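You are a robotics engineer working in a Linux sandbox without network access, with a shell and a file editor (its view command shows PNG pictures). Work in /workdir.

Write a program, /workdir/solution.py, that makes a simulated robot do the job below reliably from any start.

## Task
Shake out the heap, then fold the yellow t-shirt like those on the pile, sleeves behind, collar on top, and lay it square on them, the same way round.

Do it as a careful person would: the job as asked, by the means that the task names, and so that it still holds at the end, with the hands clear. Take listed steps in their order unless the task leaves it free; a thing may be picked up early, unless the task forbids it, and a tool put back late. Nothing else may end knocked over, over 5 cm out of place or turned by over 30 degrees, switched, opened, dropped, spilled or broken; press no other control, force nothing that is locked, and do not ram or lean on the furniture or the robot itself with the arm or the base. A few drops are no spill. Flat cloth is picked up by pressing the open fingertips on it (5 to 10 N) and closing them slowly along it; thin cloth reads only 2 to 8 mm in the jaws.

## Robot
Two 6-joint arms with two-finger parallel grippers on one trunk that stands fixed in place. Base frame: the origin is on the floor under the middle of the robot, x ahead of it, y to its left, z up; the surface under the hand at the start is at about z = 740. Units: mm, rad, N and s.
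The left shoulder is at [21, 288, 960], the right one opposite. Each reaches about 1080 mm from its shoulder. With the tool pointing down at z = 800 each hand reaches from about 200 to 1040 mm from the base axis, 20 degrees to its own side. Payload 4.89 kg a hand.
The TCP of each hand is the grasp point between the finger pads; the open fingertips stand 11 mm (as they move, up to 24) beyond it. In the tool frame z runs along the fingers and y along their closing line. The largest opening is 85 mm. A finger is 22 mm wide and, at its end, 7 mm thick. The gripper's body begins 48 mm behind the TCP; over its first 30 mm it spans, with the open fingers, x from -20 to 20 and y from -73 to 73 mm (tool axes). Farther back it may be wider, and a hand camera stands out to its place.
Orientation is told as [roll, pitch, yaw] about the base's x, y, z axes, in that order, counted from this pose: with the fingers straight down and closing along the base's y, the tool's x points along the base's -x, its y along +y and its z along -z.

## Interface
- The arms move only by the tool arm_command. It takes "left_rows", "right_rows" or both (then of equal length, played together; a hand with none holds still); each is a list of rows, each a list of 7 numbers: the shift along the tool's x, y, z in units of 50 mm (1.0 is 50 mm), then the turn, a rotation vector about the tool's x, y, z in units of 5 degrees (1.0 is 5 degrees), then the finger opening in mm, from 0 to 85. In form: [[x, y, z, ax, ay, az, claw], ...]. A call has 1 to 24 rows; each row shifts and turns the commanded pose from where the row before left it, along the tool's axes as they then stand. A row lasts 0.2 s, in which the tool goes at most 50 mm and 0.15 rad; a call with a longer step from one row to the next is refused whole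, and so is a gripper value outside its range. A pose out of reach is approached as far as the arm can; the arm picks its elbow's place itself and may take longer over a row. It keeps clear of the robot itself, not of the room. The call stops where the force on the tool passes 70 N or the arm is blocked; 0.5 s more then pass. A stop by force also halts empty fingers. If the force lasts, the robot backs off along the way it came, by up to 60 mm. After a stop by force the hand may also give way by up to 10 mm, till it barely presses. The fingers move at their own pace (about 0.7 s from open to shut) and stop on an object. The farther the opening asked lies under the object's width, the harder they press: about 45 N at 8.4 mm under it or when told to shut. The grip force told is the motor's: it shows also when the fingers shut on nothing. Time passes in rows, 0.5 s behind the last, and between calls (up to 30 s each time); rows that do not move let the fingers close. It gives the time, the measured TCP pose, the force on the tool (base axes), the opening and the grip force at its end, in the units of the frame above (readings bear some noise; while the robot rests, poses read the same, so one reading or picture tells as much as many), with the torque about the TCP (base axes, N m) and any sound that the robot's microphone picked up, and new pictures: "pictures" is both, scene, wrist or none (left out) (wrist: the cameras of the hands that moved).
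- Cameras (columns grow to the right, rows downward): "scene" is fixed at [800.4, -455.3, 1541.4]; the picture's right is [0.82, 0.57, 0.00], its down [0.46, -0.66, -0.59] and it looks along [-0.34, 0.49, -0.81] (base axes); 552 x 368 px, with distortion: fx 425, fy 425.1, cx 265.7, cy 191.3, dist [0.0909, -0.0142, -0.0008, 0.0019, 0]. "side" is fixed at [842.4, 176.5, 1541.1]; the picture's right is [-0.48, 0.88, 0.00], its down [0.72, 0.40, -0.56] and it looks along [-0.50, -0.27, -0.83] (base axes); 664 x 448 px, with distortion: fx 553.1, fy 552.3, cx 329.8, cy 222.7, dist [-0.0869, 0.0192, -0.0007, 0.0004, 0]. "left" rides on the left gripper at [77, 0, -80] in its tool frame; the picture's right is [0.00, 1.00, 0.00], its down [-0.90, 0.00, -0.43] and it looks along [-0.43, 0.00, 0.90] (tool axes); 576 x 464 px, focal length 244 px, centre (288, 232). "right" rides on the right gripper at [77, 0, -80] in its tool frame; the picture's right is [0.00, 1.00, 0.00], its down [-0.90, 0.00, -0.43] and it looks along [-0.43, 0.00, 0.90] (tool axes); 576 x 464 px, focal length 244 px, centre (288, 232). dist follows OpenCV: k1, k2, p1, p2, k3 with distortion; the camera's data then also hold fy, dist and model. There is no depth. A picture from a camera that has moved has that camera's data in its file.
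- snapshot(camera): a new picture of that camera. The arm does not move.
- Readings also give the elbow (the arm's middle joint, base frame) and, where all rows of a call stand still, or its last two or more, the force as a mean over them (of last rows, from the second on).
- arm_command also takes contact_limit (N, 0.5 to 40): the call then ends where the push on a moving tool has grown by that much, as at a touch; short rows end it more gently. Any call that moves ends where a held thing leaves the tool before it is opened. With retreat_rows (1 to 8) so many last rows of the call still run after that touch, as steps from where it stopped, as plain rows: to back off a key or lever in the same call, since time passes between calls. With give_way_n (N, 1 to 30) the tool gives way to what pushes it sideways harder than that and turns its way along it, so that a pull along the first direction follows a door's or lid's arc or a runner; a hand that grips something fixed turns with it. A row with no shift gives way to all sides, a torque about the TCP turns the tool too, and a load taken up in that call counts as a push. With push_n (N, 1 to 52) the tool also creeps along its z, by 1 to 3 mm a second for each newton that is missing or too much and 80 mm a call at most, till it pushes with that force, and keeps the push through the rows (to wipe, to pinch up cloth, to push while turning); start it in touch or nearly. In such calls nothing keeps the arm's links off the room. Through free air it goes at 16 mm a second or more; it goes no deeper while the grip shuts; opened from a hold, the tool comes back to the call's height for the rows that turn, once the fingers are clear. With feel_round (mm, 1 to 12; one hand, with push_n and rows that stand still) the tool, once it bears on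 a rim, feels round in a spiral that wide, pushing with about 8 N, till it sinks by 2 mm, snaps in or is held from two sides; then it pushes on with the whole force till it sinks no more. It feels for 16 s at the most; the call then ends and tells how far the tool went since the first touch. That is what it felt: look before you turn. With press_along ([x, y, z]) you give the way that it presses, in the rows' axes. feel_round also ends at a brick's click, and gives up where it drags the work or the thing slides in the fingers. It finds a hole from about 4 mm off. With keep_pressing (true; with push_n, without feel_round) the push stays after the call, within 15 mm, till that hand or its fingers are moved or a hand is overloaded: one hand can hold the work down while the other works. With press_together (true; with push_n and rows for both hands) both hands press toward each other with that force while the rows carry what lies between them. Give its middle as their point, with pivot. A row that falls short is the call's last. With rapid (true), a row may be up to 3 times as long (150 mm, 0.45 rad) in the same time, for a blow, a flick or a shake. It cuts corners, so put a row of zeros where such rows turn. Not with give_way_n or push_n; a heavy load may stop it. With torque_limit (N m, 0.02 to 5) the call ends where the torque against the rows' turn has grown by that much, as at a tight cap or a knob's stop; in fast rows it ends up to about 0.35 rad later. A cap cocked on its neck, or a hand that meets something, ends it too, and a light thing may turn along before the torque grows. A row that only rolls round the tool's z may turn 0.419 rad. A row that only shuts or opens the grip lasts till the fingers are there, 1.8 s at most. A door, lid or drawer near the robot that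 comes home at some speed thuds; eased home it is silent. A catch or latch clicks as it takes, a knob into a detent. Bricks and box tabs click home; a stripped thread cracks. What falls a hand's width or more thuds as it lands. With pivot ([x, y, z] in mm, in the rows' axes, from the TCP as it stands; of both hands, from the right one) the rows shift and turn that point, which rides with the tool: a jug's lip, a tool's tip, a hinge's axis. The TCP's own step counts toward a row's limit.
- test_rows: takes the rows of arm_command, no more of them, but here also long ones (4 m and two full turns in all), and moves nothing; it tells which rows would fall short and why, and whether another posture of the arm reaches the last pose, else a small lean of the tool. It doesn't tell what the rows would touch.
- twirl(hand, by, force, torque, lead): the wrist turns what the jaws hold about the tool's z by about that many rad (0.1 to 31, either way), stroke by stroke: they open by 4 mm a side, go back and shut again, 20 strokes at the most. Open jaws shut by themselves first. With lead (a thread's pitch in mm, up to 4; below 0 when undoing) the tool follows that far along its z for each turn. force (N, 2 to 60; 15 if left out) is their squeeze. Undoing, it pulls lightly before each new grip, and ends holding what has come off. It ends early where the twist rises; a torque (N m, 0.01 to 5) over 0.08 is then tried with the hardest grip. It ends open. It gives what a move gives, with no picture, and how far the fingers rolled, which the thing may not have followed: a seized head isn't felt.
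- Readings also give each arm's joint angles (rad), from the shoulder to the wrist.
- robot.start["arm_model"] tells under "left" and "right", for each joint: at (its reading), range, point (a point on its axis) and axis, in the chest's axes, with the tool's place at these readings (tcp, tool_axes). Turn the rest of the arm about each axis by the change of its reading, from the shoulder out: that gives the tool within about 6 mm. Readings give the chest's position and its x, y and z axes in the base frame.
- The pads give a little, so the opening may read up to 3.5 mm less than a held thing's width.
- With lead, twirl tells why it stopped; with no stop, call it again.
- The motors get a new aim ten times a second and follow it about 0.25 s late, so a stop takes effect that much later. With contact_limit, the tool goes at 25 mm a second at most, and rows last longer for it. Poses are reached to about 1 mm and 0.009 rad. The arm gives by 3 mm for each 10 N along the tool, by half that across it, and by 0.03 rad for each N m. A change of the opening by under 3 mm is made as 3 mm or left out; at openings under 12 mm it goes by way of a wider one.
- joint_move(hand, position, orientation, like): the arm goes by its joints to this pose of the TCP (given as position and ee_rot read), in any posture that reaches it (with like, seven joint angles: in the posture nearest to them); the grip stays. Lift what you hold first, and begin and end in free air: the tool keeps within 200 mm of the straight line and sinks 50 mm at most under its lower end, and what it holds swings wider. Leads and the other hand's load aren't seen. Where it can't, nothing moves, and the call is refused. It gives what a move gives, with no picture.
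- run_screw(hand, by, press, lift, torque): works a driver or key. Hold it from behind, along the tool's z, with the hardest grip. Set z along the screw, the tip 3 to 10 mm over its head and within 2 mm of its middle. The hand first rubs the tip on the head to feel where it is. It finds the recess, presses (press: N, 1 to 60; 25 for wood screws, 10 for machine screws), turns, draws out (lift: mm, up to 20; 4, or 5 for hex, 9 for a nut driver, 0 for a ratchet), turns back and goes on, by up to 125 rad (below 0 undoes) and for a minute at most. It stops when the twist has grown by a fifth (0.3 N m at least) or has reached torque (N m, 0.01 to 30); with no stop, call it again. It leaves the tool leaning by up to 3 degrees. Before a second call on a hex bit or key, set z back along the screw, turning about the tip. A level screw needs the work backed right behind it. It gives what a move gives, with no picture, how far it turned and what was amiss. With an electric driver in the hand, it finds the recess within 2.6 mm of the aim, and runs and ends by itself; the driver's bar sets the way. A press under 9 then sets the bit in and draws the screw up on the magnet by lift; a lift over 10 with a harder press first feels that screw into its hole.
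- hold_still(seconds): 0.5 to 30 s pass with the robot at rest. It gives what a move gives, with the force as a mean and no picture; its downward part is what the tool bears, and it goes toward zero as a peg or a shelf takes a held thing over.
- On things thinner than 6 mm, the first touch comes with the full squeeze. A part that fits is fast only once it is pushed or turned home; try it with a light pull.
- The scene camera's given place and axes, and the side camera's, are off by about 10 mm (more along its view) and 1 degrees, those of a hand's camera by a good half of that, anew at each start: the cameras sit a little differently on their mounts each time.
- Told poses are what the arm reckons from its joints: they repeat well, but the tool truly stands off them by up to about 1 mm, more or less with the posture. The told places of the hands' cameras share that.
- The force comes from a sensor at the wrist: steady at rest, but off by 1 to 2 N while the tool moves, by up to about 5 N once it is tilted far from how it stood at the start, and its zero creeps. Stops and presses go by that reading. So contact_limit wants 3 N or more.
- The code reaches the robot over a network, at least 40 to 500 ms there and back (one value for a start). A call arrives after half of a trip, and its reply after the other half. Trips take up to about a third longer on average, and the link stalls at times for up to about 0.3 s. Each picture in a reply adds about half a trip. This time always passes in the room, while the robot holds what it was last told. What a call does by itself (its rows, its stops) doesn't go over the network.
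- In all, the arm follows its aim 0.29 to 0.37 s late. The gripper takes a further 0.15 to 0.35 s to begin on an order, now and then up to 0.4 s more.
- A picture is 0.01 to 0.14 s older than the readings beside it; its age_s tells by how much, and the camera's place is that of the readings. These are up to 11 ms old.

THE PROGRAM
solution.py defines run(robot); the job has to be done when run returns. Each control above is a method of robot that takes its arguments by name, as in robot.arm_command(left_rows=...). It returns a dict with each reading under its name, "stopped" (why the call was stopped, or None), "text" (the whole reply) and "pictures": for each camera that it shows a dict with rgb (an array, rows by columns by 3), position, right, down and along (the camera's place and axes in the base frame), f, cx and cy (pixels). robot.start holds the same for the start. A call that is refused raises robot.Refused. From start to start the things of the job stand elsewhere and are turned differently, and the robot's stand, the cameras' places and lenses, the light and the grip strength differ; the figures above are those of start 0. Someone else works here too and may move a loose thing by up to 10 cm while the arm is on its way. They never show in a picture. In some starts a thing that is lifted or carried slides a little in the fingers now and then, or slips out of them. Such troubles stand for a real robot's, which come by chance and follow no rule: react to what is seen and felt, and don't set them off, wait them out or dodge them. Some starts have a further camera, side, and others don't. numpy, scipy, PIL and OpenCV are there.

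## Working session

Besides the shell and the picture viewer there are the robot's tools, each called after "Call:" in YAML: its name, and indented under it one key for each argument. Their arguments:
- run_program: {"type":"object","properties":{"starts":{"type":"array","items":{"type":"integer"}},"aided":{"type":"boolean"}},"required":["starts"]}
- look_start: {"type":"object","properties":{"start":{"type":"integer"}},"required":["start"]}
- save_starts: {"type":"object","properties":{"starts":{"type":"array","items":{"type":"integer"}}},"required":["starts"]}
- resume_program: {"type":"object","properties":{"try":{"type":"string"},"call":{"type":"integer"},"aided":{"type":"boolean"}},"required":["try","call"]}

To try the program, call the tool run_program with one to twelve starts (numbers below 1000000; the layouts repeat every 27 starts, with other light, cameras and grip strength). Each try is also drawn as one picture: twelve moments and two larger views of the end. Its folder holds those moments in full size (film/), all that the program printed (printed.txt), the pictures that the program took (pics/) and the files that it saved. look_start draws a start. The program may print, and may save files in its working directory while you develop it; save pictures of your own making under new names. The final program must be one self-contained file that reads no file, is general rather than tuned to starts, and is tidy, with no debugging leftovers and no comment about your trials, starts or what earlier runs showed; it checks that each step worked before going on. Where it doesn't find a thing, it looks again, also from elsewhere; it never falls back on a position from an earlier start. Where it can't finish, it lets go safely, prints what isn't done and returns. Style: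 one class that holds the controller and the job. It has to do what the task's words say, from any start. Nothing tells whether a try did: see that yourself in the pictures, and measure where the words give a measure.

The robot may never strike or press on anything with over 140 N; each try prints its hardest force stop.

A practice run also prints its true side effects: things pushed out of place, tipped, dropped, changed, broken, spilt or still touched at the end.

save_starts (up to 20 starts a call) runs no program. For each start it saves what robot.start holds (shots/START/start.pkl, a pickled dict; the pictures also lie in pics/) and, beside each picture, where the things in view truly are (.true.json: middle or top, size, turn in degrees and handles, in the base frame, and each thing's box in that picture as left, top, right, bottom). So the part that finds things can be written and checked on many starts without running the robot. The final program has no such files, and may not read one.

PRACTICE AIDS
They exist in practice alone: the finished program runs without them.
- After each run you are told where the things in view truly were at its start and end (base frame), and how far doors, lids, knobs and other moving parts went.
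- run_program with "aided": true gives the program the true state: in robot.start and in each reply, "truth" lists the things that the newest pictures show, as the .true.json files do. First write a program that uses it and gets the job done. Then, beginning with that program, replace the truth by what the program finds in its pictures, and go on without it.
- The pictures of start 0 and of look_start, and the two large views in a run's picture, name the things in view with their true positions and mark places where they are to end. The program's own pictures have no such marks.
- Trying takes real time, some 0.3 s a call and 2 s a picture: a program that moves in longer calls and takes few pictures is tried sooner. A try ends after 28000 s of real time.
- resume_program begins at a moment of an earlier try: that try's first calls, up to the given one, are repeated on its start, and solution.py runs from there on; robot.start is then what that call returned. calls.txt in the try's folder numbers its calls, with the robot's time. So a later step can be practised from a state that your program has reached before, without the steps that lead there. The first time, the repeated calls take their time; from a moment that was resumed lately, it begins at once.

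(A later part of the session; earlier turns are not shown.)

```bash
cd /workdir; sed -n 800,1100p src/main.py; cat dev/wrap.py dev/exp.py dev/x2.py
```

```text
        hue, _ = self.hue_and_strength(colour)
        yellow = abs(hue - 54) < 12
        mask &= (self.from_edges(grid) > 6) | yellow
        mask = self.blob(mask & (self.from_pile(grid) > 18), yellow)
        if mask is None:
            return None
        depth = ndimage.distance_transform_edt(mask) - ndimage.distance_transform_edt(~mask)
        return dict(cells=grid[mask], printed=(abs(hue - 54) > 22)[mask], origin=grid[0, 0],
                    depth=ndimage.gaussian_filter(depth, 1) * CELL, colour=colour)

    def find_shirt(self):
        """Look where the shirt should be and, failing that, all round there."""
        places = [self.shirt_place] + [self.shirt_place + 330 * direction(angle)
                                       for angle in np.arange(6) * np.pi / 3]
        for place in places:
            for _ in range(3 * int(self.from_edges(place) > -50)):
                shape = self.measure_shirt(self.look_at(place), place)
                if shape is None:
                    break
                self.shirt_place = (shape['cells'].min(0) + shape['cells'].max(0)) / 2
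                if length(self.shirt_place - place) < 90:
                    return shape
                place = self.shirt_place
        raise RuntimeError('the shirt is not to be seen')

    @staticmethod
    def depth(shape, points):
        """How far these points lie inside the shape."""
        cells = (points - shape['origin']) / CELL
        return ndimage.map_coordinates(shape['depth'], cells.T[::-1], order=1, mode='nearest')

    def fit(self, shape, edges, frame):
        """Move the frame until these edges lie on the outline: (frame, each point's miss)."""
        points, unit = dotted(edges, 10), np.array([1, 1, 1 / 150])
        result = least_squares(
            lambda x: self.depth(shape, to_world(frame + x * unit, points)), np.full(3, 0.5),
            loss='soft_l1', f_scale=3, diff_step=None, max_nfev=40)
        return frame + result.x * unit, abs(result.fun)

    @staticmethod
    def corners(shape):
        hull = cv2.convexHull(shape['cells'].astype(np.float32))
        return cv2.approxPolyDP(hull, 9, True)[:, 0].astype(float)

    @staticmethod
    def print_share(shape, frame, along, half_width):
        a, u = to_frame(frame, shape['cells']).T
        inside = (a > along[0]) & (a < along[1]) & (abs(u) < half_width)
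        return shape['printed'][inside].mean() if inside.any() else 1.0

    def find_hem(self, shape):
        """The frame of a plain, straight edge as wide as the shirt with square corners, or None."""
        best = (6.5, None)
        for a, b in itertools.permutations(self.corners(shape), 2):
            frame = np.r_[(a + b) / 2, heading(b - a) + np.pi / 2]
            if abs(length(b - a) - 2 * HALF_WIDTH) > 50:
                continue
            if to_frame(frame, shape['cells'])[:, 0].min() < -30:
                continue
            frame, misses = self.fit(shape, HEM_EDGES, frame)
            if misses.mean() < best[0] and self.print_share(shape, frame, (5, 50), 140) < 0.05:
                best = (misses.mean(), frame)
        return best[1]

    @staticmethod
    def farthest(cells, way, among):
        """The middle of the cells, among these, that lie farthest that way."""
        cells = cells[among]
        if not len(cells):
            raise RuntimeError('the shirt is not shaped as expected')
        reach = cells @ (np.array(way) / length(np.array(way)))
        return cells[reach > reach.max() - 3].mean(0)

    def cuffs(self, shape, frame):
        cells = to_frame(frame, shape['cells'])
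        return np.array([self.farthest(cells, (0.3, side), cells[:, 0] > 0.55 * cells[:, 0].max())
                         for side in (1, -1)])

    # ------------------------------------------------------------------ the job

    def shake_and_lay(self, lay, stretch):
        """Lift the shirt, draw it taut, shake it and lay it out."""
        plan, hands = lay['plan'], tuple(lay['plan'])
        if not self.pinch(plan):
            return False
        self.glide({hand: plan[hand][2:5 if stretch else 7] for hand in hands})
        if stretch and all(self.holds(hand) for hand in hands):
            plan = self.draw_taut(lay)
        if stretch:
            self.glide({hand: plan[hand][5:7] for hand in hands})
        self.glide({hand: plan[hand][[7, 7, 6, 6] * SHAKES] for hand in hands}, 140, 0.42,
                   rapid=True)
        self.state = self.robot.hold_still(seconds=SETTLE)
        self.shirt_place = to_world(lay['frame'], (190, 0))
        return self.set_down({hand: plan[hand][8:] for hand in hands}, 40)

    def draw_taut(self, lay):
        """Move the hands apart until the cloth pulls, and give the plan for that width."""
        hands, tracks = tuple(lay['plan']), np.array(list(lay['plan'].values()))
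        middles = tracks[..., :2].mean(0)

        def spread(width):
            wide = tracks.copy()
            away = tracks[..., :2] - middles
            wide[:, 4:, :2] = (middles + away / length(away)[..., None] * width / 2)[:, 4:]
            wide = np.dstack([wide, lay['tracks'][..., 7]])
            wide[..., 4:6] = lay['tracks'][..., 4:6]
            return self.arrange(wide, 1, hands)[1]

        start = length(tracks[0, 4, :2] - tracks[1, 4, :2])
        for width in (480, 450, 420, 390, 360):
            plan = spread(width) if width > start else None
            if plan:
                self.glide({hand: plan[hand][4:5] for hand in hands}, 6, 0.02, contact_limit=3)
                break
        width = length(self.pose['left'][:2] - self.pose['right'][:2])
        for slack in (8, 30, 60):
            plan = spread(width - slack)
            if plan:
                return plan
        raise RuntimeError('there is no room to lay the shirt out')

    def hang_by_hem(self, shape, frame):
        cells = to_frame(frame, shape['cells'])
        grips = []
        for side in (1, -1):
            across = self.farthest(cells, (0, side), cells[:, 0] < 20)[1] - side * 14
            edge = self.farthest(cells, (-1, 0), abs(cells[:, 1] - across) < 10)[0]
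            grips.append(np.r_[to_world(frame, (edge + HEM_INSET, across)), frame[2], 0, JAW])
        face_up = self.print_share(shape, frame, (110, 160), 70) > 0.4
        lay = self.plan_lay(np.array(grips), [face_up], True)
        return lay is not None and self.shake_and_lay(lay, False) is not None

    def hang_by_corners(self, shape, pairs):
        """Shake the shirt out by the first of these pairs of corners that both hands reach."""
        middle = shape['cells'].mean(0)
        for points in list(pairs[:6]) + [[point] for point in self.corners(shape)]:
            inward = heading(middle - np.array(points))
            grips = np.c_[points + CORNER_INSET * direction(inward), inward,
                          np.tile((0, JAW), (len(points), 1))]
            lay = self.plan_lay(grips, [False, True][:len(points)], False)
            if lay:
                return self.shake_and_lay(lay, len(points) == 2)
        raise RuntimeError('the shirt is out of reach')

    def corner_pairs(self, shape, fresh):
        """Pairs of corners: the farthest apart for a fresh heap, later on neighbouring ones."""
        pairs = [np.array(pair) for pair in itertools.combinations(self.corners(shape), 2)]
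        spans = np.array([length(a - b) for a, b in pairs])
        middle = shape['cells'].mean(0)
        merit = np.array([length(pair - middle).sum() for pair in pairs]) + spans
        if not fresh:
            merit += self.random.uniform(0, 120, len(pairs)) - 3 * np.maximum(0, spans - 360)
        return [pairs[k] for k in np.argsort(-merit) if spans[k] > 130]

    def spread_sleeves(self, frame, cuffs):
        tracks = []
        for side, cuff in zip((1, -1), cuffs):
            goal = max(CUFF[1] + 4 - side * cuff[1], 0) - 8
            stations = self.pick_up() + [(0, 25, 0, 0, LANDING), (goal, 25, 0.2, 0, LANDING)]
            track = self.track(cuff - (0, side * 6), (0, side), stations + self.put_down(goal))
            track[3:, 0] = CUFF[0]
            tracks.append(track)
        plan = self.arrange(self.placed(frame, tracks))[1]
        if plan and self.pinch(plan):
            self.glide({hand: track[2:3] for hand, track in plan.items()})
            self.glide({hand: track[3:4] for hand, track in plan.items()}, 6, 0.03,
                       contact_limit=3)
            for hand, track in plan.items():
                track[4:, :2] += self.pose[hand][:2] - track[3, :2]
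            self.set_down({hand: track[4:] for hand, track in plan.items()})

    def body_lies_flat(self, shape, frame):
        frame, misses = self.fit(shape, BODY_EDGES, frame)
        cells = to_frame(frame, shape['cells'])
        top = self.farthest(cells, (1, 0), abs(cells[:, 1]) < 90)
        return (misses.mean() < 5 and top[0] > LENGTH - 22 and shape['printed'].mean() < 0.02)

    def sleeves_lie_flat(self, shape, frame):
        shoulders = self.depth(shape, to_world(frame, [SHOULDER, SHOULDER * (1, -1)]))
        return abs(self.cuffs(shape, frame)[:, 1]).min() > CUFF[1] - 22 and shoulders.min() > -14

    def shake_out(self):
        """Shake the shirt out until it lies flat on its front: (shape, frame)."""
        shaken = hem_rounds = sleeve_rounds = 0
        for _ in range(12):
            shape = self.find_shirt()
            frame = self.find_hem(shape)
            if frame is not None and shaken and self.body_lies_flat(shape, frame):
                frame = self.fit(shape, BODY_EDGES, frame)[0]
                cuffs = self.cuffs(shape, frame)
                if self.folding_cost(frame) < np.inf and abs(cuffs[:, 1]).min() > HALF_WIDTH + 18:
                    if sleeve_rounds or self.sleeves_lie_flat(shape, frame):
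                        return shape, frame
                    sleeve_rounds += 1
                    self.spread_sleeves(frame, cuffs)
                    continue
            sleeve_rounds = 0
            if frame is not None and hem_rounds < 3 and self.hang_by_hem(shape, frame):
                hem_rounds += 1
            else:
                pairs = self.corner_pairs(shape, not shaken)
                if frame is not None:
                    pairs.insert(0, to_world(frame, self.cuffs(shape, frame)))
                self.hang_by_corners(shape, pairs)
                hem_rounds = 0
            shaken += 1
        raise RuntimeError('the shirt would not lie flat')

    def fold(self, frame, tracks):
        plan = self.arrange(self.placed(frame, tracks))[1]
        if plan is None:
            raise RuntimeError('a fold is out of reach')
        if not self.pinch(plan):
            return False
        self.set_down({hand: track[2:] for hand, track in plan.items()})
        return True

    def fold_sides(self, shape, frame):
        half = self.pile['size'][1] / 2
        reach = {1: HALF_WIDTH + 2, -1: HALF_WIDTH + 2}
        for side, index in ((1, 0), (-1, 1)):
            for _ in range(3):
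                cells = to_frame(frame, shape['cells'])
                edge = self.farthest(cells, (0, side), abs(cells[:, 0] - 18) < 10)[1]
                cuff = self.cuffs(shape, frame)[index] - (4, side * 10)
                done = self.fold(frame, self.side_fold(side, (18, edge), cuff))
                if done:
                    reach[side] = half
                shape = self.find_shirt()
                edges = [[(200, reach[1]), (0, reach[1]), (0, -reach[-1]), (200, -reach[-1])]]
                if done and side == 1:
                    edges = [[(0, 60), (0, -reach[-1]), (200, -reach[-1])]]
                frame = self.fit(shape, edges, frame)[0]
                if done:
                    break
            else:
                raise RuntimeError('the side could not be pinched')
        return shape, frame

    def fold_hem(self, shape, frame):
        for _ in range(3):
            cells = to_frame(frame, shape['cells'])
            grips = [(self.farthest(cells, (-1, 0), abs(cells[:, 1] - across) < 10)[0] - 2, across)
                     for across in (62, -62)]
            done = self.fold(frame, self.hem_fold(grips, cells[:, 0].max()))
            self.shirt_place = to_world(frame, (320 if done else 220, 0))
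            shape = self.find_shirt()
            if done:
                half = self.pile['size'][1] / 2
                cells = to_frame(frame, shape['cells'])
                fold = np.r_[to_world(frame, (np.percentile(cells[:, 0], 1), 0)), frame[2]]
                return shape, self.fit(shape, [[(170, half), (0, half), (0, -half), (170, -half)]],
                                       fold)[0]
        raise RuntimeError('the hem could not be pinched')

    def pile_middle(self):
        return to_world(self.pile['frame'], (self.pile['size'][0] / 2, 0))

    def stack(self, frame):
        if not self.find_pile(self.pile_middle()):
            raise RuntimeError('the pile is not to be seen')
        plan = self.carry_packet(frame, 0, True, self.pile['frame'], self.pile['top'] - TABLE)[1]
        if plan is None:
            raise RuntimeError('the pile is out of reach')
        if not self.pinch(plan):
            raise RuntimeError('the folded shirt could not be pinched')
        self.set_down({hand: track[2:] for hand, track in plan.items()}, 30)
        self.look_at(self.pile_middle())

    def run(self):
        try:
            self.look_around()
            shape, frame = self.fold_sides(*self.shake_out())
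            shape, frame = self.fold_hem(shape, frame)
            self.stack(frame)
            self.travel({})
        except (RuntimeError, self.robot.Refused) as trouble:
            print('Not done:', trouble)
            self.let_go()


def run(robot):
    with warnings.catch_warnings():
        warnings.simplefilter('ignore', RuntimeWarning)
        ShirtFolder(robot).run()


# ---- development wrapper
import os, re, time, pickle, traceback
np.set_printoptions(precision=1, suppress=True, linewidth=200)
class Logged:
    def __init__(s, robot):
        s.r = robot; s.start = robot.start; s.Refused = robot.Refused; s.f = open('log.txt', 'w'); s.n = 0; s.t0 = time.time(); s.last = None
    def say(s, *a): print(*a, file=s.f, flush=True)
    def __getattr__(s, name):
        def call(**k):
            t = time.time(); r = getattr(s.r, name)(**k); s.n += 1
            hs = [h for h in HANDS if h + '_rows' in k]
            if hs:
                s.say(f"#{s.n} t={r['time_s']:.0f} real={time.time()-t:.0f} n={len(k[hs[0]+'_rows'])}", *[f"{h[0]} {np.array(r[h+'_position']).round().astype(int).tolist()} g={r[h+'_finger_gap']} F={length(np.array(r[h+'_wrist_force'])):.0f}" for h in hs], *[x for x in k if 'rows' not in x], (r['stopped'] or '')[:110], *[l[:200] for l in r['text'].split('\n') if 'out of reach' in l])
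            for t in r.get('truth', []) or []:
                if 'yellow' in t['name']: s.last = t
            return r
        return call
    def truth(s):
        t = s.last
        if t: s.say('   T', np.array(t['own_corners'] + [t['neck']]).astype(int).tolist(), 'box', np.array(t['corners'])[:, :2].astype(int).tolist(), t['top_z'], t['lies_open'])
def startno(): return int(re.search(r'start(\d+)', os.getcwd()).group(1))
def traced(name):
    def f(s, *a, **k):
        s.robot.say(f'> {name} (after call {s.robot.n})'); r = getattr(ShirtFolder, name)(s, *a, **k)
        if name == 'plan_lay': s.robot.say('<', a[1:], r and (r['frame'] * (1, 1, 57.3), round(r['cost'], 1)))
        elif name in ('find_hem', 'body_lies_flat', 'sleeves_lie_flat', 'pinch', 'set_down'): s.robot.say('<', name, r)
        return r
    return f
class Dev(ShirtFolder):
    k = 0
    def keep(s, im, tag):
        s.k += 1; im = np.nan_to_num(im).clip(0, 255).astype('u1')[::-1, :, ::-1].copy(); cv2.putText(im, f'{startno()} c{s.robot.n} {tag}', (4, 16), 0, 0.55, (0, 0, 255), 2); cv2.imwrite(f'v{s.k:02d}.jpg', im)
    def look_at(s, place):
        views = super().look_at(place); s.robot.truth()
        z = TABLE + 4 if s.pile is None or s.from_pile(place) > 0 else s.pile['top'] + 10
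        g = grid_around(place, 300, 1.25); L = s.from_above(views, g, z)
        w = np.array([1 / (length(g - s.mounted(v, s.mounts[v['hand']])[0][:2]) + 30) ** 6 for v in views])[..., None] * ~np.isnan(L)
        s.keep(np.nansum(L * w, 0) / w.sum(0), '')
        pickle.dump(dict(place=place, views=[dict(v, colour=v['colour'].astype('f2'), grey=None, clear=None) for v in views], mounts=s.mounts, edges=s.edges, walls=s.walls, pile=s.pile and {k: x for k, x in s.pile.items() if k != 'views'}, truth=s.robot.last), open(f'v{s.k:02d}.pkl', 'wb'))
        return views
    def find_pile(s, place):
        r = super().find_pile(place); s.robot.say('pile', r and (s.pile_middle(), np.degrees(s.pile['frame'][2]).round(1), s.pile['size'], s.pile['top']), 'edges', s.edges[:, 2]); return r
    def fit(s, shape, edges, frame):
        f, m = super().fit(shape, edges, frame); s.robot.say('   fit', len(edges[0]), f * (1, 1, 57.3), m.mean().round(1), m.max().round(1)); return f, m
for _n in ('plan_lay', 'find_hem', 'body_lies_flat', 'sleeves_lie_flat', 'pinch', 'set_down', 'shake_and_lay', 'spread_sleeves', 'fold', 'fold_sides', 'fold_hem', 'stack', 'let_go'):
    if hasattr(ShirtFolder, _n): setattr(Dev, _n, traced(_n))
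def variant(cls): return cls
def run(robot):
    warnings.simplefilter('ignore'); r = Logged(robot)
    try: variant(Dev)(r).run()
    except Exception: r.say(traceback.format_exc()); print(traceback.format_exc()[-600:])
    r.say('END real', round(time.time() - r.t0))

# ---- experiments from a resumed moment
def ticket():
    import fcntl
    with open('/workdir/tmp/ticket', 'a+') as f:
        fcntl.flock(f, fcntl.LOCK_EX); f.seek(0); n = len(f.read()); f.write('x'); return n
class Exp(Dev):
    m = 0
    def restore(s, path, opening=85):
        d = pickle.load(open('/workdir/runs/' + path, 'rb')); s.mounts, s.edges, s.walls, s.pile = d['mounts'], d['edges'], d['walls'], d['pile']
        s.shirt_place = d['place']; views = [dict(v, colour=v['colour'].astype('f4')) for v in d['views']]
        s.state = s.robot.hold_still(seconds=0.5)
        for h in HANDS:
            s.read_poses(); out = heading(s.pose[h][:2] - BASE[h][:2]); s.pose[h][3] = out + wrap(s.pose[h][3] - out); s.pose[h][6] = opening
        return s.measure_shirt(views, d['place'])
    def margin(s, paths): return ShirtFolder.margin(s, paths) + getattr(s, 'slack', 0)
    def transfer(s, grip, goal, size, deep, spin_sign=0, th=0.8, w=46, top=42, land=0.7, run=30, flip=True, hand='right', yaw0=None, shots=True, flap=0):
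        z = (w / 2 + 7) * np.sin(th) - 13 * (w / 85) ** 2 * np.cos(th) + 0.5
        first = s.placed(grip, [s.track((0, 0), (1, 0), [(-8, CRUISE, -th, w, 0), (-8, z, -th, w, 0), (deep, z, -th, w, 0)])])[0]
        first[:, 3] = yaw0 if yaw0 is not None else wrap(grip[2] + np.pi / 2)
        s.travel({hand: first[0]}); s.glide({hand: first[1:2]}); s.glide({hand: first[2:3]}, 10)
        s.glide({hand: [np.r_[first[2, :2], TABLE + 13, first[2, 3:6], 0]]})
        held = deep - 5
        st = [(-size - run, top + size - held + 35, 0, 0, 1), (-size - run, top + size - held - 15, 0, 0, 1), (-size / 2 - 30, top + (size - held) * 0.5, land / 2, 0, 1), (-held - 40, top + 40, land, 0, 1), (-held, top + 16, land, 0, 1),
              (-held, top + 24, land, 40, 1), (5, top + 26, land, 40, 1), (15, top + 120, land / 2, 40, 1)]
        on = s.placed(goal, [s.track((0, 0), (-1, 0), st)])[0]; spin = wrap(goal[2] + np.pi * flip - grip[2])
        if spin_sign and np.sign(spin) != spin_sign: spin += spin_sign * 2 * np.pi
        on[:, 3] = first[0, 3] + spin
        a = np.r_[to_world(grip, (deep + 10, 0)), TABLE + 100, first[0, 3], 0.4 * direction(grip[2]), 0]; b = np.r_[to_world(grip, (deep + 20, 0)), on[0, 2], first[0, 3], 0, 0, 0]
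        s.glide({hand: [a[:7], b[:7]]}, 35)
        if shots: s.snap()
        s.glide({hand: [on[0, :7]]}, 45)
        if shots: s.snap()
        if flap:
            s.glide({hand: on[1:4, :7]}, 30); p = s.pose[hand].copy(); q = p.copy(); q[2] += flap; q[:2] += 12 * direction(goal[2])
            s.glide({hand: [q, p] * 4}, 140, 0.42, rapid=True); s.glide({hand: on[4:5, :7]}, 30)
        else: s.glide({hand: on[1:5, :7]}, 30)
        if shots: s.snap()
        s.glide({hand: on[5:6, :7]}); s.glide({hand: on[6:, :7]}, 25)
    def drag(s, grip, to, deep=40, th=0.8, w=46, hand='right'):
        z = (w / 2 + 7) * np.sin(th) - 13 * (w / 85) ** 2 * np.cos(th) + 0.5
        t = s.placed(grip, [s.track((0, 0), (1, 0), [(-8, CRUISE, -th, w, 0), (-8, z, -th, w, 0), (deep, z, -th, w, 0), (deep, 13, -th, 0, 0), (deep - to, 14, -th, 0, 0), (deep - to, 20, -th, 40, 0), (-to - 10, 22, -th, 40, 0), (-to - 10, CRUISE, -th / 2, 40, 0)])])[0]
        t[:, 3] = wrap(grip[2] + np.pi / 2); s.travel({hand: t[0]}); s.glide({hand: t[1:2]}); s.glide({hand: t[2:3]}, 10); s.glide({hand: t[3:4]}); s.glide({hand: t[4:5]}); s.glide({hand: t[5:6]}); s.glide({hand: t[6:]})
    def spread(s, at, yaw, z, wide, hand='right', first=True):
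        p = np.r_[at, z + 60, yaw, 0, 0, 8]
        s.travel({hand: p}) if first else s.glide({hand: [p]})
        p[2] = z; s.glide({hand: [p]}); p[6] = wide; s.glide({hand: [p]}); p[2] = z + 60; s.glide({hand: [p]})
    def scoop(s, grip, deep, th=0.8, w=46, hand='right', yaw0=None):
        z = (w / 2 + 7) * np.sin(th) - 13 * (w / 85) ** 2 * np.cos(th) + 0.5
        t = s.placed(grip, [s.track((0, 0), (1, 0), [(-8, CRUISE, -th, w, 0), (-8, z, -th, w, 0), (deep, z, -th, w, 0), (deep, 13, -th, 0, 0)])])[0]
        t[:, 3] = yaw0 if yaw0 is not None else wrap(grip[2] + np.pi / 2); s.travel({hand: t[0]}); s.glide({hand: t[1:2]}); s.glide({hand: t[2:3]}, 10); s.glide({hand: t[3:4]})
        s.off = t[0, 3] - grip[2]
    def P(s, f, z, th, w=0, hand='right'):
        p = np.r_[f[:2], TABLE + z, f[2] + s.off, th * direction(f[2]), w]; out = direction(heading(f[:2] - BASE[hand][:2]))
        if length(f[:2] - BASE[hand][:2]) < 600: return p
        for k in np.arange(0, 1, 0.05):
            q = p.copy(); q[4:6] = p[4:6] * (1 - k) + k * out
            if s.arm(hand, q[None])[0][0] > -3: break
        else: return p
        if k: s.robot.say('leaned', k)
        return q
    def final(s, place=None):
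        place = s.pile_middle() if place is None else place
        views = s.look_at(place); s.robot.say('TRUTH', s.robot.last)
        for v in views:
            c = s.pixels(v, place[None], 790)[0]; s.m += 1; k = 2.0
            cv2.imwrite(f's{s.m:02d}.jpg', cv2.warpAffine(np.nan_to_num(v['colour']).clip(0, 255).astype('u1')[..., ::-1], np.array([[k, 0, 200 - k * c[0]], [0, k, 200 - k * c[1]]]), (400, 400), flags=cv2.INTER_CUBIC))
    def snap(s, cam='scene', at=None, r=190):
        p = s.robot.snapshot(camera=cam)['pictures'][cam]; s.m += 1
        at = np.array(at if at is not None else s.pose['right'][:3] - (0, 0, 60)); v = at - p['position']; z = v @ p['along']
        c = np.array([v @ p['right'] / z * p['f'] + p['cx'], v @ p['down'] / z * p['f'] + p['cy']]); k = 200 / (r * p['f'] / z)
        cv2.imwrite(f's{s.m:02d}.jpg', cv2.warpAffine(p['rgb'][..., ::-1], np.array([[k, 0, 200 - k * c[0]], [0, k, 200 - k * c[1]]]), (400, 400), flags=cv2.INTER_CUBIC))
    def eye(s, hand, at, yaw, dist=380, up=70):
        lean = 0.85; d = direction(yaw)
        s.glide({hand: s.swing(hand, s.pose[hand], np.r_[at[:2] - dist * d, at[2] + up, yaw, lean * d, 85])[1::2]}, 90, 0.35, rapid=True)
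def run(robot):
    warnings.simplefilter('ignore'); r = Logged(robot); n = ticket(); s = Exp(r); r.say('variant', n); s.slack = 100
    try:
        shape = s.restore('010_start350/v09.pkl'); fold = np.array([663, -143.2, np.radians(3.6)]); P = s.pile['frame']
        sub = lambda f, x, y, a: np.r_[to_world(f, (x, y)), f[2] + a]
        G = lambda *p, step=35: s.glide({'right': list(p)}, step)
        deep = [62, 48][n]; e = deep - 62
        s.scoop(fold, deep); A = np.array([690, 30, -np.pi / 2]); at = np.array([700, -150, 780])
        h = [85, 105][n]
        G(s.P(np.r_[690, -50, -0.7], 13, 0.8), s.P(A, 13, 0.8), s.P(sub(A, 20, 0, 0), 55, 0.5), s.P(sub(A, 70, 0, 0), h - 5, -0.1), s.P(sub(A, 150, 0, 0), h, -0.6)); s.snap(at=at, r=240)
        G(s.P(sub(A, 245, 0, 0), h - 10, -0.8), s.P(sub(A, 315 - 2 * e, 0, 0), 50, -0.8), s.P(sub(A, 345 - 2 * e, 0, 0), 30, -0.8)); s.snap(at=at, r=240)
        s.off -= np.pi; Q = P + (0, 0, 0); s.off -= 2 * np.pi * round((s.P(Q, 0, 0)[3] + np.pi / 2 - s.pose['right'][3]) / 2 / np.pi)
        H = [115, 140][n]
        G(s.P(sub(P, 320, 130, 0.8), 25, 0.8), s.P(sub(P, 315, 40, 0.3), 30, 0.8), s.P(sub(P, 310, -15, 0), 50, 0.8), s.P(sub(P, 270, -20, 0), H - 25, 0.8), s.P(sub(P, 200, -12, 0), H, 0.8)); s.snap()
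        G(s.P(sub(P, 130 + e, -4, 0), H, 0.8), s.P(sub(P, 85 + e, 0, 0), 95, 0.8), s.P(sub(P, 52 + e, 0, 0), 58, 0.8)); s.snap()
        G(s.P(sub(P, 52 + e, 0, 0), 62, 0.8, 30)); G(s.P(sub(P, -5, 0, 0), 62, 0.7, 30), s.P(sub(P, -15, 0, 0), 160, 0.4, 30))
        s.final()
    except Exception: r.say(traceback.format_exc()); print(traceback.format_exc()[-300:])
    r.say('END real', round(time.time() - r.t0))
```

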